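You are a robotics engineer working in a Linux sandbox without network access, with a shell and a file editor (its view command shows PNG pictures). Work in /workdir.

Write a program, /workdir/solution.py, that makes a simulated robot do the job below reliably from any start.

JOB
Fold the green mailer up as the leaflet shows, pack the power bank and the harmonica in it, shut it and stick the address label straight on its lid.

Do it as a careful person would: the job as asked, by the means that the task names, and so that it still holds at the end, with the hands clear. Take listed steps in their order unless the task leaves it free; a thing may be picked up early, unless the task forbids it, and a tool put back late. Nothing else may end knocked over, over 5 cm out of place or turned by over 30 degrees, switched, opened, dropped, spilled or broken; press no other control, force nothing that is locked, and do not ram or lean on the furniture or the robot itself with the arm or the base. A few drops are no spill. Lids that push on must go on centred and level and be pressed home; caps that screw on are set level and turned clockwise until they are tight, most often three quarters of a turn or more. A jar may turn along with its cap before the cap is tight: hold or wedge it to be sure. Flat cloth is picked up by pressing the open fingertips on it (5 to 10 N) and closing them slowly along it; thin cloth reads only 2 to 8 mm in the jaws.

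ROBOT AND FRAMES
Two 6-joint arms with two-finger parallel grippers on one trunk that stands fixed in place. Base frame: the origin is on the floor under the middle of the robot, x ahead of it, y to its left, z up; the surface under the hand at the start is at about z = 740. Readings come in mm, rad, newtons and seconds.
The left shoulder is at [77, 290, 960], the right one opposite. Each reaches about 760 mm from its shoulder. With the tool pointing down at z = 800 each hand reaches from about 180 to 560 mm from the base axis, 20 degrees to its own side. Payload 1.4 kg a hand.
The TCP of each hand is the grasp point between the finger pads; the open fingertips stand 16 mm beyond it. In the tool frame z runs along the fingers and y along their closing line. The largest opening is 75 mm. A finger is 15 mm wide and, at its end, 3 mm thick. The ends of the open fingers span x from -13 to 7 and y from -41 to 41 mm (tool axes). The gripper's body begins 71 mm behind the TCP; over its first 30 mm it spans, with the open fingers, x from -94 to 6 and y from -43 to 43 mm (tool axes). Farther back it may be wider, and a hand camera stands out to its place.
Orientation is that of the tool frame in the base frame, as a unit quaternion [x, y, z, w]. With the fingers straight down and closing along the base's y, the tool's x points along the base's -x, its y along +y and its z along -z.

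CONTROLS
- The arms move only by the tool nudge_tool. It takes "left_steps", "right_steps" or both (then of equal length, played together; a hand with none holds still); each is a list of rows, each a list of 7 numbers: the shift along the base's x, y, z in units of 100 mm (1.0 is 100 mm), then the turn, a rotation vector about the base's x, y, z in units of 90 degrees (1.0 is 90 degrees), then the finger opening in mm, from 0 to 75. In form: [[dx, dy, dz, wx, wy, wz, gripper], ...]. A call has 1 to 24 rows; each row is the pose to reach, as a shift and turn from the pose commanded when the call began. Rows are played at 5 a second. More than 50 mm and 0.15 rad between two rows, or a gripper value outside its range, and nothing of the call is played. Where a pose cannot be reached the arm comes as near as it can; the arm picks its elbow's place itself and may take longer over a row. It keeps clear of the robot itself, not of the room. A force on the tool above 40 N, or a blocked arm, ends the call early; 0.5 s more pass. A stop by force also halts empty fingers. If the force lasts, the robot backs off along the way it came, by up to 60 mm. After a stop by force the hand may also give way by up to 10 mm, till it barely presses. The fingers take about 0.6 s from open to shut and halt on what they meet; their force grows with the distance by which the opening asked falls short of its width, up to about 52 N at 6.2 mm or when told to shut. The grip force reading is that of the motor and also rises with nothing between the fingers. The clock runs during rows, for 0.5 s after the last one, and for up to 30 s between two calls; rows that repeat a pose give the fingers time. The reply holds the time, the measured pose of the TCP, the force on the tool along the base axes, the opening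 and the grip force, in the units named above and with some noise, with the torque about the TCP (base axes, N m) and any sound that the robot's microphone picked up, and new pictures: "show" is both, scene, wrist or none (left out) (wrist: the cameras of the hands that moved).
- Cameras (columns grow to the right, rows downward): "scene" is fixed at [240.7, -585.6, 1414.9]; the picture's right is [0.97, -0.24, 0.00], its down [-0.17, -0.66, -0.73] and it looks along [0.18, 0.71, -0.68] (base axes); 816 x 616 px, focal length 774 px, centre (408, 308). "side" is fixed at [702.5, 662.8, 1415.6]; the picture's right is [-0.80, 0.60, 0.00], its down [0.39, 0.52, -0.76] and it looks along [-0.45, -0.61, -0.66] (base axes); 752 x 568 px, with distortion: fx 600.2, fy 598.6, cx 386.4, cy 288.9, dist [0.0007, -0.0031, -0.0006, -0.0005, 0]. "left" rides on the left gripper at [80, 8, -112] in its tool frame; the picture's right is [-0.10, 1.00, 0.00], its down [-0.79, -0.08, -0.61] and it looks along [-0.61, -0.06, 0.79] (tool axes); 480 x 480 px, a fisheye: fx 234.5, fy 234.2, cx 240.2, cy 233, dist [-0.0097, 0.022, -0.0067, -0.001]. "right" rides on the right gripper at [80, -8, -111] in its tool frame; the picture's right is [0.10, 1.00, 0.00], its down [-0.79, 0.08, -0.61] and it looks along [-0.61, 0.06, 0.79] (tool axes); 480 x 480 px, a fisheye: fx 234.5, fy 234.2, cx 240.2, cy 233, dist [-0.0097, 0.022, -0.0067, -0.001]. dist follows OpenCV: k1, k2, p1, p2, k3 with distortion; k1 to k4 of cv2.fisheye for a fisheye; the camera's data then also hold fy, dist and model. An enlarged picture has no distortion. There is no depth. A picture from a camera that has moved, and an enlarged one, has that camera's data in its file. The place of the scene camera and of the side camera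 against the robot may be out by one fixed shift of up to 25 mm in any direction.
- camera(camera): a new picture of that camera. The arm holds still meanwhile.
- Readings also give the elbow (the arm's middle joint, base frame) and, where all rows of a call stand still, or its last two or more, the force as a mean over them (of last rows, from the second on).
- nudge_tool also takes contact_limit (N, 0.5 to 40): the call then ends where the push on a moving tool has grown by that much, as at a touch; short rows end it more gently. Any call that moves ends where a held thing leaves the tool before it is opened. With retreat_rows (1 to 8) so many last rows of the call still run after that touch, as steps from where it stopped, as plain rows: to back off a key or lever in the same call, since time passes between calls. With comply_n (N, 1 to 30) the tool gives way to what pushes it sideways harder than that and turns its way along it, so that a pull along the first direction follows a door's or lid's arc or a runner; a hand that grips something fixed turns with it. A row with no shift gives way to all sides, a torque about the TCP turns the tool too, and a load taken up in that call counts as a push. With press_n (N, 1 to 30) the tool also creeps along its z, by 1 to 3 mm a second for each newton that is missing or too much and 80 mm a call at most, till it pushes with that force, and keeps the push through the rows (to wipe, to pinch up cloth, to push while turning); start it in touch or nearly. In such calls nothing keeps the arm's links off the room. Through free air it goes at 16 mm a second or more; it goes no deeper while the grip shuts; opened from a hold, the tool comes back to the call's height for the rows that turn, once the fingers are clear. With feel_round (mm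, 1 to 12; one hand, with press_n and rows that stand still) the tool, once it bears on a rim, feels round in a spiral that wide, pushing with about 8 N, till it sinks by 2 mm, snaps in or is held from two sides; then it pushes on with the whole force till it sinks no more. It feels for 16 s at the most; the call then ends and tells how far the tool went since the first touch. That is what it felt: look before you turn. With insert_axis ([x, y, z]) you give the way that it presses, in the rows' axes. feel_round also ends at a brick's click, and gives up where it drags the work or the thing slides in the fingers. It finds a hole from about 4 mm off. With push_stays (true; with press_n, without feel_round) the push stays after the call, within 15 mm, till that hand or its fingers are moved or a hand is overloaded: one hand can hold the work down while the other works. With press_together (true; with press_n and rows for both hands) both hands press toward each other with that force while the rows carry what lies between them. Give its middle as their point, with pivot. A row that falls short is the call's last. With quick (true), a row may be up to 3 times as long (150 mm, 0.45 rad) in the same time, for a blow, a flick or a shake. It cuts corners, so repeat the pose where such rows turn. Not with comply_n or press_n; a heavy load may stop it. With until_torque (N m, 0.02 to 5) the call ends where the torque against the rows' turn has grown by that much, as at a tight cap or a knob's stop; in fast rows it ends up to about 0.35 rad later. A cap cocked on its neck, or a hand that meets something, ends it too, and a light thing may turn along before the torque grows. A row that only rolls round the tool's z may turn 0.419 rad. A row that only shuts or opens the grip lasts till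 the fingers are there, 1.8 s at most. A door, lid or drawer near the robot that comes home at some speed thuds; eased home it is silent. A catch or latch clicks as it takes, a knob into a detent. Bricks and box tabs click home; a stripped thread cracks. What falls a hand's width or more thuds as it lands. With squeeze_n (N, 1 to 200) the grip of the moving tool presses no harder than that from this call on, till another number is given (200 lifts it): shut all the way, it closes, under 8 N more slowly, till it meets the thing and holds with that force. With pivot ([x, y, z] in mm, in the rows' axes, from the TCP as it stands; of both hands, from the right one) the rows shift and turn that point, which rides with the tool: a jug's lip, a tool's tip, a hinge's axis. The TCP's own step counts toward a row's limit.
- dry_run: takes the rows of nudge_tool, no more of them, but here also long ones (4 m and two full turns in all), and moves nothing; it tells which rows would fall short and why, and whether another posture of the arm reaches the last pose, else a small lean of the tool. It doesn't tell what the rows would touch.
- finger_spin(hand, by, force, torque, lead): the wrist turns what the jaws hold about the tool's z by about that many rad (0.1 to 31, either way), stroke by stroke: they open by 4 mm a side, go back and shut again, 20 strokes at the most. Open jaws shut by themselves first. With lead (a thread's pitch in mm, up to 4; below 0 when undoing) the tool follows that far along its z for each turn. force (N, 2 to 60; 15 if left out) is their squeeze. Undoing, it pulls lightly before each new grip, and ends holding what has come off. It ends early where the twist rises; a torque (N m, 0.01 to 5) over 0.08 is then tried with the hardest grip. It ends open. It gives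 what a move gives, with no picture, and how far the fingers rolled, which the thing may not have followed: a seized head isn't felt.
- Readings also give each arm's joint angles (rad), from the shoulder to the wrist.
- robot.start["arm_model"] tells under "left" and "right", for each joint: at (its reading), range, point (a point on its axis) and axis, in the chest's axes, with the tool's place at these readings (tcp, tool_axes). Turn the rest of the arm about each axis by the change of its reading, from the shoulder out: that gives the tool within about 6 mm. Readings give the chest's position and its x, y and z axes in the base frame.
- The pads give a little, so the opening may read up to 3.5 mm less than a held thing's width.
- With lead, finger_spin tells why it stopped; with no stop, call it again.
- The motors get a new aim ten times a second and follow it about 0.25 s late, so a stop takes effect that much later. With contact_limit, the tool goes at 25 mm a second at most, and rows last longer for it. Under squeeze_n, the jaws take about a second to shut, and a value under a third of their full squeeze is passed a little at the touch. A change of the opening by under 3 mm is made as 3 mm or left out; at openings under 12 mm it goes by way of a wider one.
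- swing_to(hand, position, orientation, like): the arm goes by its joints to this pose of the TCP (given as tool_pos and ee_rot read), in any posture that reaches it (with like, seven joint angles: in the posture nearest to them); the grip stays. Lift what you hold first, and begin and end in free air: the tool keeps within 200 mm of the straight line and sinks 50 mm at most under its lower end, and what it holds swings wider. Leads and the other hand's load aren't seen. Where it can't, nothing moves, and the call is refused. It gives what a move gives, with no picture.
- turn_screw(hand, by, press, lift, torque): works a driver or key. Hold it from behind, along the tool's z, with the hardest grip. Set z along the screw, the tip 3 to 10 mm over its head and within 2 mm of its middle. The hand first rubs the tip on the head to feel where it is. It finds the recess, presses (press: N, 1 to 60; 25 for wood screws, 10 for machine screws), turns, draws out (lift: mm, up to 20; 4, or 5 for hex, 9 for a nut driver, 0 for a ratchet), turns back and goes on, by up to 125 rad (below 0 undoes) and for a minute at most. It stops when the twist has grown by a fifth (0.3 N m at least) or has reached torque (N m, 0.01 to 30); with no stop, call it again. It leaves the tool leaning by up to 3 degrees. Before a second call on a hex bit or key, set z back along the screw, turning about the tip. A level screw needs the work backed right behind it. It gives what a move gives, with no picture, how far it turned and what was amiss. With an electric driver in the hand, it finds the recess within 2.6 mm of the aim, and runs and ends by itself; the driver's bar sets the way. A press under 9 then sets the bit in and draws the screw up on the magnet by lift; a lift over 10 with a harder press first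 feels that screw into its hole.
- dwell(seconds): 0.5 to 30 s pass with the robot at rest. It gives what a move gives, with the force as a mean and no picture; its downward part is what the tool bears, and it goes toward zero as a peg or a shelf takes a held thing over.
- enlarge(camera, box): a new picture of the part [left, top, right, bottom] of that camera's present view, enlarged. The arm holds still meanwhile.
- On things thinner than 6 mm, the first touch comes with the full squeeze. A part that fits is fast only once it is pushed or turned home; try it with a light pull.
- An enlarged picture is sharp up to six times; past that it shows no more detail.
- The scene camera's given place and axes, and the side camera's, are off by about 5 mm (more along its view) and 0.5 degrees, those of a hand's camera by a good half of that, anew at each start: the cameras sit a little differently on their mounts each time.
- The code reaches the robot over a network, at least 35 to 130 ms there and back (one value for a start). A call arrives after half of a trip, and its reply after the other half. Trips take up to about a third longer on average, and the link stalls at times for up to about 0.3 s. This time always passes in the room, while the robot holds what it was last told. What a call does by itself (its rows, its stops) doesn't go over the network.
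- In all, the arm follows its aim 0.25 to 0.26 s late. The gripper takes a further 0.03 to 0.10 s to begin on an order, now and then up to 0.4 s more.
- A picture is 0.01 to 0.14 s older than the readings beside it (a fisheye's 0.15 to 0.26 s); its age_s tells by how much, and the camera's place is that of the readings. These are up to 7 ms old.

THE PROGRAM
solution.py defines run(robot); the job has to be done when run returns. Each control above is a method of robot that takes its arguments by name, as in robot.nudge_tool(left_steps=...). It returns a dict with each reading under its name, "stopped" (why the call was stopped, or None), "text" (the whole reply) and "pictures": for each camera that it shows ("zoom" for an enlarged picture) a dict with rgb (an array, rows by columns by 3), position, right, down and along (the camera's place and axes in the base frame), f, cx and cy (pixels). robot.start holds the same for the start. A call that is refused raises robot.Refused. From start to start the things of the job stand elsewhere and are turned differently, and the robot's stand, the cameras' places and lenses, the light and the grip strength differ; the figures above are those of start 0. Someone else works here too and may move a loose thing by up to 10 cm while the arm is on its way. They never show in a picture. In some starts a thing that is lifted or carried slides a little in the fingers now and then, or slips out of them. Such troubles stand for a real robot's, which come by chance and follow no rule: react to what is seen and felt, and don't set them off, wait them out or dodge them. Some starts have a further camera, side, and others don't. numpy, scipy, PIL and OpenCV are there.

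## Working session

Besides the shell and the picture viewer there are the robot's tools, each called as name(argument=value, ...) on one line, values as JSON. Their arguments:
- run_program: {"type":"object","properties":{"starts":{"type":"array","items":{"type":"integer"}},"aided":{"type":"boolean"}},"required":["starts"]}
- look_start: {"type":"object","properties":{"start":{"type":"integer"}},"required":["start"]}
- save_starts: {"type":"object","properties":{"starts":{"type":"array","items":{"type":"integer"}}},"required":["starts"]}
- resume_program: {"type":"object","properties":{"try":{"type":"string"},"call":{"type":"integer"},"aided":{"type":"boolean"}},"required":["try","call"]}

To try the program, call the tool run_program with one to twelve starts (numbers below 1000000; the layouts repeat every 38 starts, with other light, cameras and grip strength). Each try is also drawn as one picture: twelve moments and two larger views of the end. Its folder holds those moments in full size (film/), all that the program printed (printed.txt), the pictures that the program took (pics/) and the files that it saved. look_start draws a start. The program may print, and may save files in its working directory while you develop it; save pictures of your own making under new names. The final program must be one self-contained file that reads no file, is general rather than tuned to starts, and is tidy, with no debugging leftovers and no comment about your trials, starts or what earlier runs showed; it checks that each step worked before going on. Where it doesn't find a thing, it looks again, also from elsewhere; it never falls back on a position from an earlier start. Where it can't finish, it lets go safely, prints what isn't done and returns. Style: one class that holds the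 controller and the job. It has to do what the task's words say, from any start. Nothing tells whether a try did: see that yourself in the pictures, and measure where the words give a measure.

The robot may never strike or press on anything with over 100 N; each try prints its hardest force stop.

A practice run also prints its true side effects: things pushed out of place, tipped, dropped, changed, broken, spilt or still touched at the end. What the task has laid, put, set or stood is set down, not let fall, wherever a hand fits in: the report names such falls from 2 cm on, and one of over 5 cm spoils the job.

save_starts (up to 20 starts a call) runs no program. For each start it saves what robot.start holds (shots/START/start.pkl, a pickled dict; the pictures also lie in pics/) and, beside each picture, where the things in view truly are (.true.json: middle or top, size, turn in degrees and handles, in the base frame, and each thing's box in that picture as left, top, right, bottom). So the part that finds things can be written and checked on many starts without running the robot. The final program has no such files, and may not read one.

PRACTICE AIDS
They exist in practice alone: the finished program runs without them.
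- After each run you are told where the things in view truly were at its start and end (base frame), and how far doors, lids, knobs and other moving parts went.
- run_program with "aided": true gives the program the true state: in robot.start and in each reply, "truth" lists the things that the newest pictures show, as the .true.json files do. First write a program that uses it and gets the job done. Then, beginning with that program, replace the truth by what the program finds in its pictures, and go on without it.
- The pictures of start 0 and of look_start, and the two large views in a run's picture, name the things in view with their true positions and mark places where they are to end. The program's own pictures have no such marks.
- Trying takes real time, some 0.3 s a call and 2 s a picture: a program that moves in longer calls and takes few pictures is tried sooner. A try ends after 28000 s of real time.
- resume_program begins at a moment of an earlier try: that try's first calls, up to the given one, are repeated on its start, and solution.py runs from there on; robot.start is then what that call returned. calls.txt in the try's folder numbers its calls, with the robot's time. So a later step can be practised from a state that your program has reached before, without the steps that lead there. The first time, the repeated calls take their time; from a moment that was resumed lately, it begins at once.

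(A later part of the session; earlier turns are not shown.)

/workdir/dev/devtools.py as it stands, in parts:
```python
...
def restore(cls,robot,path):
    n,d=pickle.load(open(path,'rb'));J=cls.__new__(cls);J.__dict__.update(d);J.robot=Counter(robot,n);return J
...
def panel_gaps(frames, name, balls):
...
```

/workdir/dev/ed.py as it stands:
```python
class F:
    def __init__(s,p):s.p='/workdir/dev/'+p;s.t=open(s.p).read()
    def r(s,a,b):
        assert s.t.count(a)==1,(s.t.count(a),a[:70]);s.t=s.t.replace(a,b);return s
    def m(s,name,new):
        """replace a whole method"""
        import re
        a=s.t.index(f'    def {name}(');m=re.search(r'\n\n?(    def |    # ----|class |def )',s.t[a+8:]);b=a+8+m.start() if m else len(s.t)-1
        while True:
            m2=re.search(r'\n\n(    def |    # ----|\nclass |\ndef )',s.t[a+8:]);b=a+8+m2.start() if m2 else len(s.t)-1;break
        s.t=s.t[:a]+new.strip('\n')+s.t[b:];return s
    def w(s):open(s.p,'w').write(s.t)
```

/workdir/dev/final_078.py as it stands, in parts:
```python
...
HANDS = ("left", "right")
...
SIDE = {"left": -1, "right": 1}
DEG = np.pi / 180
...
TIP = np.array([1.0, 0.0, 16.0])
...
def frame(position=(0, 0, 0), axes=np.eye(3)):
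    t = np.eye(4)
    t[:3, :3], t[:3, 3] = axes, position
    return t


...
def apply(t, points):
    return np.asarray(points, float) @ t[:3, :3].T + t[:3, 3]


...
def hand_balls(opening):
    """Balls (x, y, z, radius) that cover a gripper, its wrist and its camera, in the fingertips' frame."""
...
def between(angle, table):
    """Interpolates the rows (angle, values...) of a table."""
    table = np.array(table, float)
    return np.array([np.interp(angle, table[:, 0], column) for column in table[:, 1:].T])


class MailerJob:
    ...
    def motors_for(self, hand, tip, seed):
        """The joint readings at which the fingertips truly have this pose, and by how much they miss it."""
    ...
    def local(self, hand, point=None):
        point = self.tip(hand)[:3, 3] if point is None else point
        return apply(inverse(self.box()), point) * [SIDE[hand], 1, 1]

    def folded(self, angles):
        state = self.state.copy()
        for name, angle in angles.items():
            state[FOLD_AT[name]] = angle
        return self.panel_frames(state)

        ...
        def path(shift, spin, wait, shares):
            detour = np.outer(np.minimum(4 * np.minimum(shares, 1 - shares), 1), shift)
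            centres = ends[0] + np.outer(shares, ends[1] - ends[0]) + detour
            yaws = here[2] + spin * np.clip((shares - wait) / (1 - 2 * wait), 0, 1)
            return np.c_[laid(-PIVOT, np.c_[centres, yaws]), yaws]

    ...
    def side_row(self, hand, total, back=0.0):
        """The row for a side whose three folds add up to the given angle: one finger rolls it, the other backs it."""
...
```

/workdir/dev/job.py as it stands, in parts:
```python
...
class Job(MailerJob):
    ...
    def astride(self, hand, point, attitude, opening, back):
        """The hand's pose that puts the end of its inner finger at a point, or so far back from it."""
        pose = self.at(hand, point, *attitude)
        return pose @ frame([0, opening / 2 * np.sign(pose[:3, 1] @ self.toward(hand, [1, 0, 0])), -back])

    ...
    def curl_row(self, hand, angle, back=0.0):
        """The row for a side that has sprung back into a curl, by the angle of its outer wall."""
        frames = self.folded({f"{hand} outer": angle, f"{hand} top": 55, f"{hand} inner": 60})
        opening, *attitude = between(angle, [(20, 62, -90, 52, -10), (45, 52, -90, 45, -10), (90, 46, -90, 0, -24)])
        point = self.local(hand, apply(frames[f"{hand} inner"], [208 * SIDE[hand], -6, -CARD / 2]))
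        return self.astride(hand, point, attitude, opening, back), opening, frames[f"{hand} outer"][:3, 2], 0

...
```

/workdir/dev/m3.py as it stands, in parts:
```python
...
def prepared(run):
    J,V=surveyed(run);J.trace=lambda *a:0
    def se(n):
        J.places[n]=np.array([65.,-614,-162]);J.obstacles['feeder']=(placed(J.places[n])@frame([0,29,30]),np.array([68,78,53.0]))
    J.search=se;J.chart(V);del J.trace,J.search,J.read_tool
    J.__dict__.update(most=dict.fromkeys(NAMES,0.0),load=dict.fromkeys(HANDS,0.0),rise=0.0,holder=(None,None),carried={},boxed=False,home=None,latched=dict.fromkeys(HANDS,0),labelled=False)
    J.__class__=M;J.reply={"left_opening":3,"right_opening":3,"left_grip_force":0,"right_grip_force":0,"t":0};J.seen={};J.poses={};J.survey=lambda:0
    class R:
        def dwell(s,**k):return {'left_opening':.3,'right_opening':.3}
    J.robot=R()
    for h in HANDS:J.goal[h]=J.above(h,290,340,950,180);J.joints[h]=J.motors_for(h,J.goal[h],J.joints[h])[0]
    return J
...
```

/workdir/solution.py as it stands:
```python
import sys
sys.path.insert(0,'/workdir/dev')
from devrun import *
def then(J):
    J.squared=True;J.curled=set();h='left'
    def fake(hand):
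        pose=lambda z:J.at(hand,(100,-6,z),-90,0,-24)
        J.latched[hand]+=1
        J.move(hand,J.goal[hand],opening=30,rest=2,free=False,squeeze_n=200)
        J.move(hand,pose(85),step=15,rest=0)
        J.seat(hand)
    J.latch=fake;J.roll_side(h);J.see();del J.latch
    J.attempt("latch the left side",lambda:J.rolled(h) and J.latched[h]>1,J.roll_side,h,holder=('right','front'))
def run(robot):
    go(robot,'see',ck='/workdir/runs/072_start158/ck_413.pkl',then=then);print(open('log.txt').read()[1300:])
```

```bash
cd /workdir; sed -n 15,70p runs/088_start158/log.txt | cut -c1-200
```

```text
     258.44 5.05 6.0 err [-3.2 -0.7  5.0] {Linner:72,Lwing:-3} box(-1, 11, 0, 0)
#430 rolled err [-3.2 -0.7  5.0] {Linner:72,Lwing:-3} box(-1, 11, 0, 0)
#435 seated err [ 0.4 -5.6 -8.2] {Linner:52,Ltop:72,Louter:38,Lwing:-3} box(-1, 11, 0, 0)
#441 see [395.7  -2.7 -90.4] moved [ 0.9  0.5 -0.3] {tuck:2,Rbackear:84,Rinner:2,Lbackear:104,Louter:43,Ltop:30,Linner:62,Lwing:-5} 0.94 [150, 143] ERR [-10.3  -0.7  -0.4] TRUE{'left top': 55, 'left i
#441 t790 STEP latch the left side
#443 at curl err [-0.5 -2.1  2.1] {Ltop:64,Linner:41,Louter:46,Lwing:-3} box(-1, 11, 0, 0)
     47.19 -1.68 1.0 err [-0.0  2.2  2.4] {Ltop:66,Linner:43,Louter:55,Lwing:-2} box(-1, 11, -1, 0)
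     67.19 -9.06 0.7 err [-7.4  5.8  5.7] {Linner:44,Ltop:67,Louter:67,Lwing:5,back:84} box(6, 19, -5, 0)
     87.19 -3.54 0.0 err [-3.3  5.2  4.5] {Ltop:70,Linner:46,Louter:83,Lwing:5} box(6, 19, -5, 0)
#446 curl up err [-3.3  5.2  4.5] {Ltop:70,Linner:46,Louter:83,Lwing:5} box(6, 19, -5, 0)
     240 6.02 1.0 err [-6.6  4.5  6.0] {Linner:57,Lwing:5} box(6, 19, -5, 0)
     240 3.86 2.08 err [-7.6  3.8  3.9] {Linner:57,Lwing:5} box(6, 19, -5, 0)
     260 6.33 2.78 err [-8.0  2.7  6.3] {Linner:81,Ltop:84,Lwing:5} box(6, 19, -5, 0)
     260 5.95 3.92 err [-7.3  2.1  5.9] {Linner:81,Ltop:84,Lwing:5} box(6, 19, -5, 0)
     260 5.69 4.99 err [-7.8  2.0  5.7] {Linner:81,Ltop:84,Lwing:5} box(6, 19, -5, 0)
     260 5.3 6.0 err [-8.2  1.4  5.3] {Linner:81,Ltop:84,Lwing:5} box(6, 19, -5, 0)
#452 rolled err [-8.2  1.4  5.3] {Linner:81,Ltop:84,Lwing:5} box(6, 19, -5, 0)
#454 pinched 8.7 810.6 err [-2.9  2.0  2.2] {Linner:110,Ltop:70,Lwing:5} box(3, 21, -3, 0)
#455 t813 SOUND heard: click, click
#455 drawn 12.4 2 err [-3.3 -6.3 -5.9] {Linner:100,Ltop:81,Lwing:5} box(3, 21, -3, 0)
#461 seated err [-0.1 -7.4 -9.4] {Lwing:5} box(3, 21, -3, 0)
#464 see [406.1  -7.6 -93.1] moved [10.4 -5.0 -2.8] {Rbackear:84,Rinner:2,Lbackear:103} 0.94 [137] ERR [-9.9 -1.6 -0.2] 
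END 464 828.2
```

```bash
cd /workdir/dev; sed -n 284,299p ../dev/final_078.py; python - <<'EOF'
import sys;sys.path.insert(0,'/workdir/dev')
import pickle,numpy as np
from devrun import *
class R:
    class Refused(Exception):pass
    start={}
J=restore(D,R(),'/workdir/runs/072_start158/ck_413.pkl')
fr=J.folded({'back':88,'lid':0,'left wing':0,'right wing':0,'tuck':0})
def gap(p,o):
    b=hand_balls(o).copy();b[:,:3]=apply(p@frame(-TIP),b[:,:3])
    return round(min(panel_gaps(fr,n,b).min() for n in('lid','left wing','right wing','back')))
def gap2(p,o):
    b=hand_balls(o).copy();b[:,:3]=apply(p,b[:,:3])
    return round(min(panel_gaps(fr,n,b).min() for n in('lid','left wing','right wing','back')))
h='left'
print('side',[(t,gap2(*J.side_row(h,t)[:2])) for t in range(20,262,20)])
print('curl',[(t,gap2(*J.curl_row(h,t)[:2])) for t in range(15,91,10)])
for tab,y in (([(20, 62, -90, 52, -14), (45, 52, -90, 45, -20), (90, 46, -90, 0, -24)],-6),([(20, 62, -90, 52, -14), (45, 52, -90, 45, -24), (90, 46, -90, 0, -24)],-6),([(20, 62, -90, 52, -14), (45, 52, -90, 45, -24), (90, 46, -90, 0, -24)],-12)):
  for h in HANDS:
    out=[];q=J.joints[h]
    for a in range(15,91,10):
        frames=J.folded({f"{h} outer": a, f"{h} top": 55, f"{h} inner": 60});o,*att=between(a,tab)
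        p=J.astride(h,J.local(h,apply(frames[f"{h} inner"],[208*SIDE[h],y,-1.5])),att,o,0);q,miss=J.motors_for(h,p,q)
        out.append((a,gap2(p,o),round(miss),round(q[4]/DEG)))
    print(h,out)
EOF
```

```text
def hand_balls(opening):
    """Balls (x, y, z, radius) that cover a gripper, its wrist and its camera, in the fingertips' frame."""
    balls = []
    for depth in (2, 7, 13, 20, 28, 36, 45, 54, 62):
        back = np.interp(depth, [0, 7, 29, 50, 63, 70], [-6, -12, -32, -52, -72, -95])
        half = np.interp(depth, [0, 6, 26, 70], [2.5, 3, 7, 27]) / 2
        for x in np.linspace(back + half, 6 - half, int((6 - back) / max(2 * half, 8)) + 2):
            balls += [(x, side * (opening / 2 + half), -depth, half) for side in (-1, 1)]
    wide = max(46, opening / 2 + 27) - 10
    balls += [(x, y, -depth, 10) for x in np.linspace(-85, -4, 6) for y in np.linspace(-wide, wide, 7)
              for depth in (81, 95)]
    balls += [(-45, 0, -depth, 31) for depth in (125, 150, 175)]
    balls += [(x, 0, -136, 8) for x in range(-5, 75, 13)] + [(85, 0, -136, 23)]
    return np.array(balls)


side [(20, 82), (40, 64), (60, 44), (80, 28), (100, 24), (120, 24), (140, 21), (160, 15), (180, 15), (200, 14), (220, 14), (240, 13), (260, 13)]
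curl [(15, 34), (25, 24), (35, 14), (45, 4), (55, -6), (65, -2), (75, 3), (85, 10)]
left [(15, 37, 0, 40), (25, 29, 0, 42), (35, 24, 0, 47), (45, 15, 0, 52), (55, 8, 0, 64), (65, 7, 0, 77), (75, 9, 0, 89), (85, 12, 0, 100)]
right [(15, 37, 0, 39), (25, 29, 0, 41), (35, 24, 0, 46), (45, 15, 0, 50), (55, 8, 0, 62), (65, 7, 0, 75), (75, 9, 0, 87), (85, 12, 0, 98)]
left [(15, 37, 0, 40), (25, 30, 0, 42), (35, 27, 0, 47), (45, 21, 0, 53), (55, 13, 0, 66), (65, 11, 0, 78), (75, 12, 0, 90), (85, 13, 0, 101)]
right [(15, 37, 0, 39), (25, 30, 0, 41), (35, 27, 0, 46), (45, 21, 0, 51), (55, 13, 0, 64), (65, 11, 0, 76), (75, 12, 0, 88), (85, 13, 0, 99)]
left [(15, 40, 0, 40), (25, 34, 0, 42), (35, 30, 0, 47), (45, 26, 0, 53), (55, 19, 0, 66), (65, 17, 0, 78), (75, 18, 0, 90), (85, 19, 0, 101)]
right [(15, 40, 0, 39), (25, 34, 0, 41), (35, 30, 0, 46), (45, 26, 0, 52), (55, 19, 0, 64), (65, 17, 0, 76), (75, 18, 0, 88), (85, 19, 0, 99)]
```

```bash
cd /workdir/dev; python - <<'EOF'
from ed import F
F('job.py').r('[(20, 62, -90, 52, -10), (45, 52, -90, 45, -10), (90, 46, -90, 0, -24)]','[(20, 62, -90, 52, -14), (45, 52, -90, 45, -24), (90, 46, -90, 0, -24)]').w()
EOF
python build.py; diff final_078.py final.py; sed -i 's/boxed=False,home=None/boxed=False,squared=False,curled=set(),home=None/' m3.py; cat m2.py | head -30
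```

```text
undefined set() False lines 2262 longest 120 over120 0
382c382,383
<         self.latched, self.boxed, self.labelled = dict.fromkeys(HANDS, 0), False, False
---
>         self.latched, self.curled = dict.fromkeys(HANDS, 0), set()
>         self.squared, self.boxed, self.labelled = False, False, False
1672c1673
<         """Sets the back wall upright by one of its ears."""
---
>         """Sets the back wall upright by one of its ears, which would prop a side up if the wall leaned back."""
1683c1684
<         self.state[FOLD_AT["back"]] = rest_after(self.most["back"])
---
>         self.state[FOLD_AT["back"]], self.squared = rest_after(self.most["back"]), True
1698a1700,1704
>     def astride(self, hand, point, attitude, opening, back):
>         """The hand's pose that puts the end of its inner finger at a point, or so far back from it."""
>         pose = self.at(hand, point, *attitude)
>         return pose @ frame([0, opening / 2 * np.sign(pose[:3, 1] @ self.toward(hand, [1, 0, 0])), -back])
> 
1708,1709c1714
<         pose = self.at(hand, (x, y, max(z, 6)), *attitude)
<         pose = pose @ frame([0, opening / 2 * np.sign(pose[:3, 1] @ self.toward(hand, [1, 0, 0])), -back])
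---
>         pose = self.astride(hand, (x, y, max(z, 6)), attitude, opening, back)
1712a1718,1724
>     def curl_row(self, hand, angle, back=0.0):
>         """The row for a side that has sprung back into a curl, by the angle of its outer wall."""
>         frames = self.folded({f"{hand} outer": angle, f"{hand} top": 55, f"{hand} inner": 60})
>         opening, *attitude = between(angle, [(20, 62, -90, 52, -14), (45, 52, -90, 45, -24), (90, 46, -90, 0, -24)])
>         point = self.local(hand, apply(frames[f"{hand} inner"], [208 * SIDE[hand], -6, -CARD / 2]))
>         return self.astride(hand, point, attitude, opening, back), opening, frames[f"{hand} outer"][:3, 2], 0
> 
1744d1755
<         row, first = functools.partial(self.side_row, hand), max(self.fold(f"{hand} outer") - 12, 8)
1747c1758,1760
<             self.move(hand, frame(UP * 70) @ row(first, 50)[0], row(first, 50)[0], opening=0)
---
>             side, curl = functools.partial(self.side_row, hand), functools.partial(self.curl_row, hand)
>             row, first = curl if hand in self.curled else side, max(self.fold(f"{hand} outer") - 12, 8)
>             self.move(hand, frame(UP * 70) @ row(first, 50)[0], row(first, 50)[0], opening=row(first)[1])
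1749c1762,1765
<             _, behind = self.drive(hand, row, np.arange(first, 262, 5), 1.0, 6)
---
>             if row is curl:
>                 self.drive(hand, curl, np.arange(first, 90, 4), 1.0, 4)
>                 first = 220
>             _, behind = self.drive(hand, side, np.arange(first, 262, 5), 1.0, 6)
1757a1774
>         self.curled.add(hand)
1767,1768c1784,1787
<         for squeeze in (9, 12, 16):
<             self.play({hand: [(pose(25), 0, -UP)] * 5}, False, squeeze_n=200)
---
>         for pinch, squeeze in ((200, 9), (9, 9), (200, 12), (12, 12), (200, 16)):
>             self.play({hand: [(pose(25), 0, -UP)] * 5}, False, squeeze_n=pinch)
>             if self.reply[f"{hand}_opening"] > 35:
>                 raise Unfinished(f"the {hand} side is not folded down")
2187c2206,2207
<             self.attempt("set the back wall upright", self.beyond("back", 80), self.raise_back, hand, holder=holder)
---
>             self.attempt("set the back wall upright", lambda: self.squared and self.fold("back") > 80,
>                          self.raise_back, hand, holder=holder)
# whole flow in the mock, on a real survey
from s2 import *
import sys,inspect,mock
class M(Job):
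    play=mock.Mock.play;folded=mock.Mock.folded;at=mock.Mock.at;tip=mock.Mock.tip
    def settle(s,*a):pass
    def see(s):[s.ready(h) for h in HANDS if h!=s.holder[0]]
    def lift(s,*a):Job.lift(s,*a);return a[5]
    def take(s,*a):Job.take(s,*a);return True
    def holds(s,*a):return True
    def look(s,h):return 0
    def find_blank(s,v):return True
    def absorb(s,*a):return 99
    def sight(s,*a):return 0
    def follow(s,h):pass
    def tuck_is_in(s):return True
    def evidence(s,*a):return np.ones(GRID.shape[:2])
    def trace(s,t,h,*a):
        s.clicks=2
        if t in('STEP','TROUBLE'):print(t,*a) if t!='STEP' else 0;pass
s=int(sys.argv[1]);J=load(f'/workdir/runs/062_start{s}/ck_survey.pkl');V=J.views;J.__dict__.update({k:v for k,v in dict(most=dict.fromkeys(NAMES,0.0),load=dict.fromkeys(HANDS,0.0),rise=0.0,places={},holder=(None,None),carried={},boxed=False,home=None,seen=J.state.copy(),latched=dict.fromkeys(HANDS,0),labelled=False).items()});J.obstacles={};J.views=[v for v in V if v["fitted"]];J.chart(V)
J.__class__=M;J.reply={"left_opening":3,"right_opening":3,"left_grip_force":0,"right_grip_force":0,"t":0};J.seen={};J.poses={};J.survey=lambda:0
class R:
    def dwell(s,**k):return {'left_opening':.3,'right_opening':.3}
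J.robot=R();J.run()
```

```bash
cd /workdir/dev; sed -i 's/boxed=False,home=None/boxed=False,squared=False,curled=set(),home=None/' m2.py; timeout 400 python m2.py 4 | tail -8 | cut -c1-200; cp core.py core_v17.py; cp job.py job_v17.py; cp final.py final_089.py; cp final.py ../solution.py; python -c "import ast;ast.parse(open('/workdir/solution.py').read())"
```

```text
  fold_tuck:924 r:tuck -4 ([-8,-6,-36],[55,96,155])
  fold_tuck:924 r:right wing -9 ([-4,12,-95],[55,107,144])
  fold_tuck:924 r:lid -12 ([-6,-12,-62],[55,120,129])
  shut:1017 r:tuck -4 ([2,-4,-28],[5,45,78])
  shut:1034 r:tuck -10 ([-4,-10,-54],[12,-56,72])
  shut:1040 r:lid -8 ([-2,-8,-45],[5,39,71])
  take_label:1091 reach -5 ('r',[443,86,190])
The mailer is folded, packed, shut and labelled.
```

run_program(starts=[306,348,349,351,355,357,362,363,365,366,371,373])

```text
start 306: the program ran to its end; ended at 1386 s after 792 calls; force stops 0; side effects: none; picture: runs/089_start306/film.png
truly, at the start (base frame, mm): green mailer middle [309.0, 52.0, 741.0], turned -125.0 degrees; power bank middle [516.0, 180.0, 749.0], turned 64.0 degrees; green mailer inside top [312.0, 50.0, 743.0], turned -125.0 degrees; harmonica middle [320.0, 253.0, 749.0], turned 163.0 degrees; address label middle [345.0, -424.0, 815.0], turned -111.0 degrees; green mailer right back ear middle [307.0, -101.0, 741.0], turned to 0.0 degrees (shut 90.0, open 0.0); green mailer left outer wall middle [385.0, 160.0, 741.0], turned to -0.0 degrees (shut 90.0, open 0.0); green mailer left front ear middle [310.0, 205.0, 741.0], turned to -0.0 degrees (shut 90.0, open 0.0); green mailer left wall top middle [403.0, 187.0, 741.0], turned to 0.0 degrees (shut 90.0, open 0.0); green mailer left inner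 wall middle [421.0, 213.0, 741.0], turned to 0.0 degrees (shut 90.0, open 0.0); green mailer right outer wall middle [233.0, -57.0, 741.0], turned to -0.0 degrees (shut 90.0, open 0.0); green mailer right lid wing middle [388.0, -142.0, 741.0], turned to 0.0 degrees (shut 90.0, open 0.0); green mailer right wall top middle [214.0, -83.0, 741.0], turned to 0.0 degrees (shut 90.0, open 0.0); green mailer back wall middle [381.0, 1.0, 741.0], turned to -0.0 degrees (shut 90.0, open 0.0); green mailer right inner wall middle [196.0, -109.0, 741.0], turned to 0.0 degrees (shut 90.0, open 0.0); green mailer left back ear middle [452.0, 106.0, 741.0], turned to 0.0 degrees (shut 90.0, open 0.0)
truly, at the end (base frame, mm): green mailer middle [384.0, 10.0, 741.0], turned -89.0 degrees; power bank middle [380.0, 56.0, 752.0], turned 0.0 degrees; green mailer inside top [388.0, 11.0, 743.0], turned -89.0 degrees; harmonica middle [384.0, -26.0, 752.0], turned 135.0 degrees; address label middle [387.0, -11.0, 799.0], turned -89.0 degrees; green mailer left wall top middle [383.0, 111.0, 799.0], turned to 92.8 degrees (shut 90.0, open 0.0); green mailer right wall top middle [385.0, -90.0, 799.0], turned to 93.1 degrees (shut 90.0, open 0.0); green mailer left front ear middle [350.0, 110.0, 769.0], turned to 89.5 degrees (shut 90.0, open 0.0); green mailer left outer wall middle [383.0, 114.0, 771.0], turned to 89.5 degrees (shut 90.0, open 0.0); green mailer right front ear middle [352.0, -90.0, 769.0], turned to 89.5 degrees (shut 90.0, open 0.0); green mailer left inner wall middle [383.0, 107.0, 771.0], turned to 86.4 degrees (shut 90.0, open 0.0); green mailer right outer wall middle [385.0, -93.0, 771.0], turned to 89.5 degrees (shut 90.0, open 0.0); green mailer left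 lid wing middle [384.0, 101.0, 776.0], turned to 94.4 degrees (shut 90.0, open 0.0); green mailer right inner wall middle [385.0, -86.0, 771.0], turned to 86.2 degrees (shut 90.0, open 0.0); green mailer right lid wing middle [385.0, -81.0, 776.0], turned to 92.6 degrees (shut 90.0, open 0.0); green mailer left back ear middle [416.0, 111.0, 769.0], turned to 89.5 degrees (shut 90.0, open 0.0)
truly, parts that move: green mailer right back ear turns from 90 (shut) to 0 (open) degrees: 0 at the start, -52.8 to 165.4 on the way, 89.5 at the end; green mailer left outer wall turns from 90 (shut) to 0 (open) degrees: -0 at the start, -4.5 to 90.5 on the way, 89.5 at the end; green mailer left front ear turns from 90 (shut) to 0 (open) degrees: -0 at the start, -69.3 to 171.5 on the way, 89.5 at the end; green mailer left wall top turns from 90 (shut) to 0 (open) degrees: 0 at the start, -0.3 to 99.2 on the way, 92.8 at the end; green mailer left inner wall turns from 90 (shut) to 0 (open) degrees: 0 at the start, 0 to 110.6 on the way, 86.4 at the end; green mailer right outer wall turns from 90 (shut) to 0 (open) degrees: -0 at the start, -0 to 90.4 on the way, 89.5 at the end; green mailer right lid wing turns from 90 (shut) to 0 (open) degrees: 0 at the start, -6.8 to 172 on the way, 92.6 at the end; green mailer right wall top turns from 90 (shut) to 0 (open) degrees: 0 at the start, 0 to 99.6 on the way, 93.1 at the end
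The mailer is folded, packed, shut and labelled.

start 348: the program ran to its end; ended at 1433 s after 785 calls; force stops 0; side effects: none; picture: runs/089_start348/film.png
truly, at the start (base frame, mm): green mailer middle [305.0, -2.0, 741.0], turned -74.0 degrees; power bank middle [417.0, 313.0, 749.0], turned -159.0 degrees; green mailer inside top [309.0, -1.0, 743.0], turned -74.0 degrees; harmonica middle [224.0, 297.0, 749.0], turned -160.0 degrees; address label middle [389.0, -367.0, 815.0], turned -118.0 degrees; green mailer left wall top middle [258.0, 156.0, 741.0], turned to 0.0 degrees (shut 90.0, open 0.0); green mailer left inner wall middle [249.0, 187.0, 741.0], turned to 0.0 degrees (shut 90.0, open 0.0); green mailer left outer wall middle [268.0, 125.0, 741.0], turned to -0.0 degrees (shut 90.0, open 0.0); green mailer left back ear middle [353.0, 143.0, 741.0], turned to 0.0 degrees (shut 90.0, open 0.0); green mailer front wall middle [221.0, -27.0, 741.0], turned to 0.0 degrees (shut 90.0, open 0.0); green mailer right front ear middle [257.0, -147.0, 741.0], turned to -0.0 degrees (shut 90.0, open 0.0); green mailer right outer wall middle [342.0, -129.0, 741.0], turned to -0.0 degrees (shut 90.0, open 0.0); green mailer left front ear middle [186.0, 94.0, 741.0], turned to -0.0 degrees (shut 90.0, open 0.0); green mailer left lid wing middle [441.0, 156.0, 741.0], turned to 0.0 degrees (shut 90.0, open 0.0); green mailer right wall top middle [351.0, -160.0, 741.0], turned to 0.0 degrees (shut 90.0, open 0.0); green mailer right inner wall middle [360.0, -191.0, 741.0], turned to 0.0 degrees (shut 90.0, open 0.0)
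truly, at the end (base frame, mm): green mailer middle [394.0, 31.0, 741.0], turned -86.0 degrees; power bank middle [387.0, 77.0, 752.0], turned -176.0 degrees; harmonica middle [397.0, -7.0, 752.0], turned 139.0 degrees; address label middle [394.0, 6.0, 799.0], turned -86.0 degrees; green mailer left wall top middle [386.0, 130.0, 799.0], turned to 92.3 degrees (shut 90.0, open 0.0); green mailer right wall top middle [401.0, -69.0, 799.0], turned to 93.4 degrees (shut 90.0, open 0.0); green mailer left front ear middle [353.0, 128.0, 769.0], turned to 89.5 degrees (shut 90.0, open 0.0); green mailer left outer wall middle [386.0, 134.0, 771.0], turned to 89.5 degrees (shut 90.0, open 0.0); green mailer right outer wall middle [401.0, -73.0, 771.0], turned to 89.5 degrees (shut 90.0, open 0.0); green mailer left inner wall middle [387.0, 127.0, 771.0], turned to 87.0 degrees (shut 90.0, open 0.0); green mailer left lid wing middle [387.0, 120.0, 776.0], turned to 95.6 degrees (shut 90.0, open 0.0); green mailer right inner wall middle [400.0, -66.0, 771.0], turned to 85.9 degrees (shut 90.0, open 0.0); green mailer right lid wing middle [400.0, -59.0, 776.0], turned to 94.9 degrees (shut 90.0, open 0.0); green mailer left back ear middle [419.0, 133.0, 769.0], turned to 89.5 degrees (shut 90.0, open 0.0); label feeder middle [426.0, -386.0, 777.0], turned -118.0 degrees; green mailer lid middle [394.0, 31.0, 797.0], turned to 91.3 degrees (shut 90.0, open 0.0)
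truly, parts that move: green mailer left wall top turns from 90 (shut) to 0 (open) degrees: 0 at the start, -0.3 to 99.5 on the way, 92.3 at the end; green mailer left inner wall turns from 90 (shut) to 0 (open) degrees: 0 at the start, 0 to 105.4 on the way, 87 at the end; green mailer left outer wall turns from 90 (shut) to 0 (open) degrees: -0 at the start, -4.3 to 90.4 on the way, 89.5 at the end; green mailer left back ear turns from 90 (shut) to 0 (open) degrees: 0 at the start, -50.8 to 163.3 on the way, 89.5 at the end; green mailer front wall turns from 90 (shut) to 0 (open) degrees: 0 at the start, 0 to 156.7 on the way, 89.3 at the end; green mailer right front ear turns from 90 (shut) to 0 (open) degrees: -0 at the start, -64.5 to 164.5 on the way, 89.5 at the end; green mailer right outer wall turns from 90 (shut) to 0 (open) degrees: -0 at the start, -0 to 90.4 on the way, 89.5 at the end; green mailer left front ear turns from 90 (shut) to 0 (open) degrees: -0 at the start, -64.5 to 161 on the way, 89.5 at the end
Backing off: a hand met something.
Trying again to turn the left back ear in.
The mailer is folded, packed, shut and labelled.

start 349: the program ran to its end; ended at 1328 s after 766 calls; force stops 0; side effects: none; picture: runs/089_start349/film.png
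truly, at the start (base frame, mm): green mailer middle [406.0, -75.0, 741.0], turned -60.0 degrees; power bank middle [430.0, 203.0, 749.0], turned -146.0 degrees; green mailer inside top [410.0, -73.0, 743.0], turned -60.0 degrees; harmonica middle [361.0, 353.0, 749.0], turned 174.0 degrees; address label middle [461.0, -427.0, 815.0], turned -117.0 degrees; green mailer front wall middle [330.0, -119.0, 741.0], turned to 0.0 degrees (shut 90.0, open 0.0); green mailer left front ear middle [268.0, -9.0, 741.0], turned to -0.0 degrees (shut 90.0, open 0.0); green mailer right front ear middle [393.0, -228.0, 741.0], turned to -0.0 degrees (shut 90.0, open 0.0); green mailer left inner wall middle [309.0, 95.0, 741.0], turned to 0.0 degrees (shut 90.0, open 0.0); green mailer left outer wall middle [340.0, 40.0, 741.0], turned to -0.0 degrees (shut 90.0, open 0.0); green mailer left wall top middle [324.0, 68.0, 741.0], turned to 0.0 degrees (shut 90.0, open 0.0); green mailer right outer wall middle [472.0, -190.0, 741.0], turned to -0.0 degrees (shut 90.0, open 0.0); green mailer back wall middle [483.0, -32.0, 741.0], turned to -0.0 degrees (shut 90.0, open 0.0); green mailer right wall top middle [488.0, -218.0, 741.0], turned to 0.0 degrees (shut 90.0, open 0.0); green mailer left back ear middle [419.0, 77.0, 741.0], turned to 0.0 degrees (shut 90.0, open 0.0); green mailer right inner wall middle [504.0, -246.0, 741.0], turned to 0.0 degrees (shut 90.0, open 0.0)
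truly, at the end (base frame, mm): green mailer middle [388.0, 19.0, 741.0], turned -89.0 degrees; power bank middle [384.0, 67.0, 752.0], turned -179.0 degrees; green mailer inside top [392.0, 19.0, 743.0], turned -89.0 degrees; harmonica middle [386.0, -13.0, 752.0], turned 136.0 degrees; address label middle [393.0, -1.0, 799.0], turned -89.0 degrees; green mailer left wall top middle [386.0, 119.0, 799.0], turned to 93.6 degrees (shut 90.0, open 0.0); green mailer right wall top middle [391.0, -82.0, 799.0], turned to 92.9 degrees (shut 90.0, open 0.0); green mailer left front ear middle [353.0, 118.0, 770.0], turned to 89.5 degrees (shut 90.0, open 0.0); green mailer left outer wall middle [386.0, 122.0, 771.0], turned to 89.5 degrees (shut 90.0, open 0.0); green mailer right front ear middle [358.0, -82.0, 770.0], turned to 89.5 degrees (shut 90.0, open 0.0); green mailer right outer wall middle [391.0, -85.0, 771.0], turned to 89.5 degrees (shut 90.0, open 0.0); green mailer left inner wall middle [386.0, 115.0, 771.0], turned to 85.7 degrees (shut 90.0, open 0.0); green mailer left lid wing middle [386.0, 109.0, 776.0], turned to 93.2 degrees (shut 90.0, open 0.0); green mailer right inner wall middle [391.0, -78.0, 771.0], turned to 86.4 degrees (shut 90.0, open 0.0); green mailer right lid wing middle [391.0, -71.0, 776.0], turned to 95.1 degrees (shut 90.0, open 0.0); green mailer left back ear middle [418.0, 119.0, 769.0], turned to 89.5 degrees (shut 90.0, open 0.0)
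truly, parts that move: green mailer front wall turns from 90 (shut) to 0 (open) degrees: 0 at the start, 0 to 157.2 on the way, 89.3 at the end; green mailer left front ear turns from 90 (shut) to 0 (open) degrees: -0 at the start, -66.2 to 161.8 on the way, 89.5 at the end; green mailer right front ear turns from 90 (shut) to 0 (open) degrees: -0 at the start, -66.2 to 161.7 on the way, 89.5 at the end; green mailer left inner wall turns from 90 (shut) to 0 (open) degrees: 0 at the start, 0 to 110 on the way, 85.7 at the end; green mailer left outer wall turns from 90 (shut) to 0 (open) degrees: -0 at the start, -4.8 to 90.4 on the way, 89.5 at the end; green mailer left wall top turns from 90 (shut) to 0 (open) degrees: 0 at the start, -0.3 to 99.6 on the way, 93.6 at the end; green mailer right outer wall turns from 90 (shut) to 0 (open) degrees: -0 at the start, -0 to 90.4 on the way, 89.5 at the end; green mailer back wall turns from 90 (shut) to 0 (open) degrees: -0 at the start, -0 to 154.2 on the way, 91.1 at the end
The mailer is folded, packed, shut and labelled.

start 351: the program ran to its end; ended at 1395 s after 777 calls; force stops 0; side effects: none; picture: runs/089_start351/film.png
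truly, at the start (base frame, mm): green mailer middle [386.0, -197.0, 741.0], turned -123.0 degrees; power bank middle [598.0, 241.0, 749.0], turned 38.0 degrees; green mailer inside top [389.0, -199.0, 743.0], turned -123.0 degrees; harmonica middle [328.0, 82.0, 749.0], turned -168.0 degrees; address label middle [475.0, -526.0, 815.0], turned -71.0 degrees; green mailer right outer wall middle [312.0, -307.0, 741.0], turned to -0.0 degrees (shut 90.0, open 0.0); green mailer right front ear middle [244.0, -254.0, 741.0], turned to -0.0 degrees (shut 90.0, open 0.0); green mailer left front ear middle [383.0, -44.0, 741.0], turned to -0.0 degrees (shut 90.0, open 0.0); green mailer front wall middle [312.0, -149.0, 741.0], turned to 0.0 degrees (shut 90.0, open 0.0); green mailer right wall top middle [295.0, -334.0, 741.0], turned to 0.0 degrees (shut 90.0, open 0.0); green mailer right inner wall middle [277.0, -361.0, 741.0], turned to 0.0 degrees (shut 90.0, open 0.0); green mailer right back ear middle [388.0, -350.0, 741.0], turned to 0.0 degrees (shut 90.0, open 0.0); green mailer back wall middle [459.0, -246.0, 741.0], turned to -0.0 degrees (shut 90.0, open 0.0); green mailer left outer wall middle [459.0, -86.0, 741.0], turned to -0.0 degrees (shut 90.0, open 0.0); green mailer left wall top middle [476.0, -59.0, 741.0], turned to 0.0 degrees (shut 90.0, open 0.0); green mailer left inner wall middle [494.0, -33.0, 741.0], turned to 0.0 degrees (shut 90.0, open 0.0)
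truly, at the end (base frame, mm): green mailer middle [427.0, -4.0, 741.0], turned -75.0 degrees; power bank middle [413.0, 39.0, 752.0], turned 15.0 degrees; green mailer inside top [430.0, -3.0, 743.0], turned -75.0 degrees; harmonica middle [433.0, -37.0, 752.0], turned 149.0 degrees; address label middle [431.0, -22.0, 799.0], turned -76.0 degrees; green mailer left wall top middle [401.0, 93.0, 799.0], turned to 93.5 degrees (shut 90.0, open 0.0); green mailer right wall top middle [452.0, -101.0, 799.0], turned to 93.5 degrees (shut 90.0, open 0.0); green mailer left front ear middle [369.0, 84.0, 769.0], turned to 89.5 degrees (shut 90.0, open 0.0); green mailer left outer wall middle [400.0, 96.0, 771.0], turned to 89.5 degrees (shut 90.0, open 0.0); green mailer right front ear middle [420.0, -109.0, 769.0], turned to 89.5 degrees (shut 90.0, open 0.0); green mailer right outer wall middle [453.0, -104.0, 771.0], turned to 89.5 degrees (shut 90.0, open 0.0); green mailer left inner wall middle [402.0, 89.0, 771.0], turned to 85.8 degrees (shut 90.0, open 0.0); green mailer left lid wing middle [404.0, 84.0, 776.0], turned to 92.5 degrees (shut 90.0, open 0.0); green mailer right inner wall middle [451.0, -97.0, 771.0], turned to 85.7 degrees (shut 90.0, open 0.0); green mailer right lid wing middle [450.0, -92.0, 776.0], turned to 93.8 degrees (shut 90.0, open 0.0); green mailer left back ear middle [432.0, 101.0, 769.0], turned to 89.5 degrees (shut 90.0, open 0.0)
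truly, parts that move: green mailer right outer wall turns from 90 (shut) to 0 (open) degrees: -0 at the start, -0 to 90.4 on the way, 89.5 at the end; green mailer right front ear turns from 90 (shut) to 0 (open) degrees: -0 at the start, -67.2 to 162.1 on the way, 89.5 at the end; green mailer left front ear turns from 90 (shut) to 0 (open) degrees: -0 at the start, -67.2 to 165.2 on the way, 89.5 at the end; green mailer front wall turns from 90 (shut) to 0 (open) degrees: 0 at the start, 0 to 157.6 on the way, 89.3 at the end; green mailer right wall top turns from 90 (shut) to 0 (open) degrees: 0 at the start, 0 to 99.6 on the way, 93.5 at the end; green mailer right inner wall turns from 90 (shut) to 0 (open) degrees: 0 at the start, 0 to 109.3 on the way, 85.7 at the end; green mailer right back ear turns from 90 (shut) to 0 (open) degrees: 0 at the start, -51.1 to 165.8 on the way, 89.5 at the end; green mailer back wall turns from 90 (shut) to 0 (open) degrees: -0 at the start, -0 to 154.4 on the way, 91 at the end
The mailer is folded, packed, shut and labelled.

start 355: the program ran to its end; ended at 1437 s after 787 calls; force stops 0; side effects: none; picture: runs/089_start355/film.png
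truly, at the start (base frame, mm): green mailer middle [254.0, -54.0, 741.0], turned -103.0 degrees; power bank middle [398.0, 293.0, 749.0], turned -87.0 degrees; green mailer inside top [257.0, -55.0, 743.0], turned -103.0 degrees; harmonica middle [229.0, 221.0, 749.0], turned -140.0 degrees; address label middle [366.0, -397.0, 815.0], turned -73.0 degrees; green mailer right lid wing middle [398.0, -205.0, 741.0], turned to 0.0 degrees (shut 90.0, open 0.0); green mailer right back ear middle [309.0, -197.0, 741.0], turned to 0.0 degrees (shut 90.0, open 0.0); green mailer back wall middle [339.0, -75.0, 741.0], turned to -0.0 degrees (shut 90.0, open 0.0); green mailer lid middle [423.0, -95.0, 741.0], turned to -0.0 degrees (shut 90.0, open 0.0); green mailer right outer wall middle [223.0, -183.0, 741.0], turned to -0.0 degrees (shut 90.0, open 0.0); green mailer left inner wall middle [299.0, 137.0, 741.0], turned to 0.0 degrees (shut 90.0, open 0.0); green mailer left wall top middle [292.0, 106.0, 741.0], turned to 0.0 degrees (shut 90.0, open 0.0); green mailer right wall top middle [215.0, -215.0, 741.0], turned to 0.0 degrees (shut 90.0, open 0.0); green mailer left outer wall middle [284.0, 74.0, 741.0], turned to -0.0 degrees (shut 90.0, open 0.0); green mailer tuck flap middle [504.0, -114.0, 741.0], turned to -0.0 degrees (shut 90.0, open 0.0); green mailer right inner wall middle [208.0, -246.0, 741.0], turned to 0.0 degrees (shut 90.0, open 0.0)
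truly, at the end (base frame, mm): green mailer middle [417.0, -9.0, 741.0], turned -76.0 degrees; power bank middle [402.0, 38.0, 752.0], turned 14.0 degrees; green mailer inside top [421.0, -8.0, 743.0], turned -76.0 degrees; harmonica middle [424.0, -42.0, 752.0], turned 149.0 degrees; address label middle [418.0, -29.0, 799.0], turned -76.0 degrees; green mailer right wall top middle [441.0, -106.0, 799.0], turned to 93.0 degrees (shut 90.0, open 0.0); green mailer left wall top middle [392.0, 88.0, 799.0], turned to 93.5 degrees (shut 90.0, open 0.0); label feeder middle [405.0, -385.0, 777.0], turned -73.0 degrees; green mailer left front ear middle [360.0, 80.0, 770.0], turned to 89.5 degrees (shut 90.0, open 0.0); green mailer right outer wall middle [442.0, -110.0, 771.0], turned to 89.5 degrees (shut 90.0, open 0.0); green mailer left outer wall middle [391.0, 91.0, 771.0], turned to 89.5 degrees (shut 90.0, open 0.0); green mailer right inner wall middle [440.0, -103.0, 771.0], turned to 86.3 degrees (shut 90.0, open 0.0); green mailer left inner wall middle [393.0, 84.0, 771.0], turned to 85.8 degrees (shut 90.0, open 0.0); green mailer right lid wing middle [439.0, -97.0, 776.0], turned to 94.4 degrees (shut 90.0, open 0.0); green mailer left lid wing middle [394.0, 79.0, 776.0], turned to 92.8 degrees (shut 90.0, open 0.0); green mailer right back ear middle [473.0, -98.0, 769.0], turned to 89.5 degrees (shut 90.0, open 0.0)
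truly, parts that move: green mailer right lid wing turns from 90 (shut) to 0 (open) degrees: 0 at the start, -4.7 to 170.3 on the way, 94.4 at the end; green mailer right back ear turns from 90 (shut) to 0 (open) degrees: 0 at the start, -49.3 to 172 on the way, 89.5 at the end; green mailer back wall turns from 90 (shut) to 0 (open) degrees: -0 at the start, -0 to 154 on the way, 91.2 at the end; green mailer lid turns from 90 (shut) to 0 (open) degrees: -0 at the start, -45 to 91.5 on the way, 91.1 at the end; green mailer right outer wall turns from 90 (shut) to 0 (open) degrees: -0 at the start, -0.1 to 90.4 on the way, 89.5 at the end; green mailer left inner wall turns from 90 (shut) to 0 (open) degrees: 0 at the start, 0 to 108 on the way, 85.8 at the end; green mailer left wall top turns from 90 (shut) to 0 (open) degrees: 0 at the start, -0.3 to 99.6 on the way, 93.5 at the end; green mailer right wall top turns from 90 (shut) to 0 (open) degrees: 0 at the start, 0 to 99.7 on the way, 93 at the end
The mailer is folded, packed, shut and labelled.

start 357: the program ran to its end; ended at 1296 s after 738 calls; force stops 0; side effects: none; picture: runs/089_start357/film.png
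truly, at the start (base frame, mm): green mailer middle [395.0, 24.0, 741.0], turned -85.0 degrees; power bank middle [608.0, 258.0, 749.0], turned 67.0 degrees; green mailer inside top [399.0, 24.0, 743.0], turned -85.0 degrees; harmonica middle [449.0, 347.0, 749.0], turned 11.0 degrees; address label middle [439.0, -323.0, 815.0], turned -72.0 degrees; green mailer left wall top middle [380.0, 188.0, 741.0], turned to 0.0 degrees (shut 90.0, open 0.0); green mailer right front ear middle [320.0, -110.0, 741.0], turned to -0.0 degrees (shut 90.0, open 0.0); green mailer left outer wall middle [383.0, 156.0, 741.0], turned to -0.0 degrees (shut 90.0, open 0.0); green mailer left inner wall middle [377.0, 219.0, 741.0], turned to 0.0 degrees (shut 90.0, open 0.0); green mailer left front ear middle [297.0, 141.0, 741.0], turned to -0.0 degrees (shut 90.0, open 0.0); green mailer right outer wall middle [407.0, -108.0, 741.0], turned to -0.0 degrees (shut 90.0, open 0.0); green mailer right wall top middle [410.0, -141.0, 741.0], turned to 0.0 degrees (shut 90.0, open 0.0); green mailer front wall middle [308.0, 16.0, 741.0], turned to 0.0 degrees (shut 90.0, open 0.0); green mailer left back ear middle [470.0, 157.0, 741.0], turned to 0.0 degrees (shut 90.0, open 0.0); green mailer right inner wall middle [413.0, -172.0, 741.0], turned to 0.0 degrees (shut 90.0, open 0.0); green mailer right back ear middle [493.0, -94.0, 741.0], turned to 0.0 degrees (shut 90.0, open 0.0)
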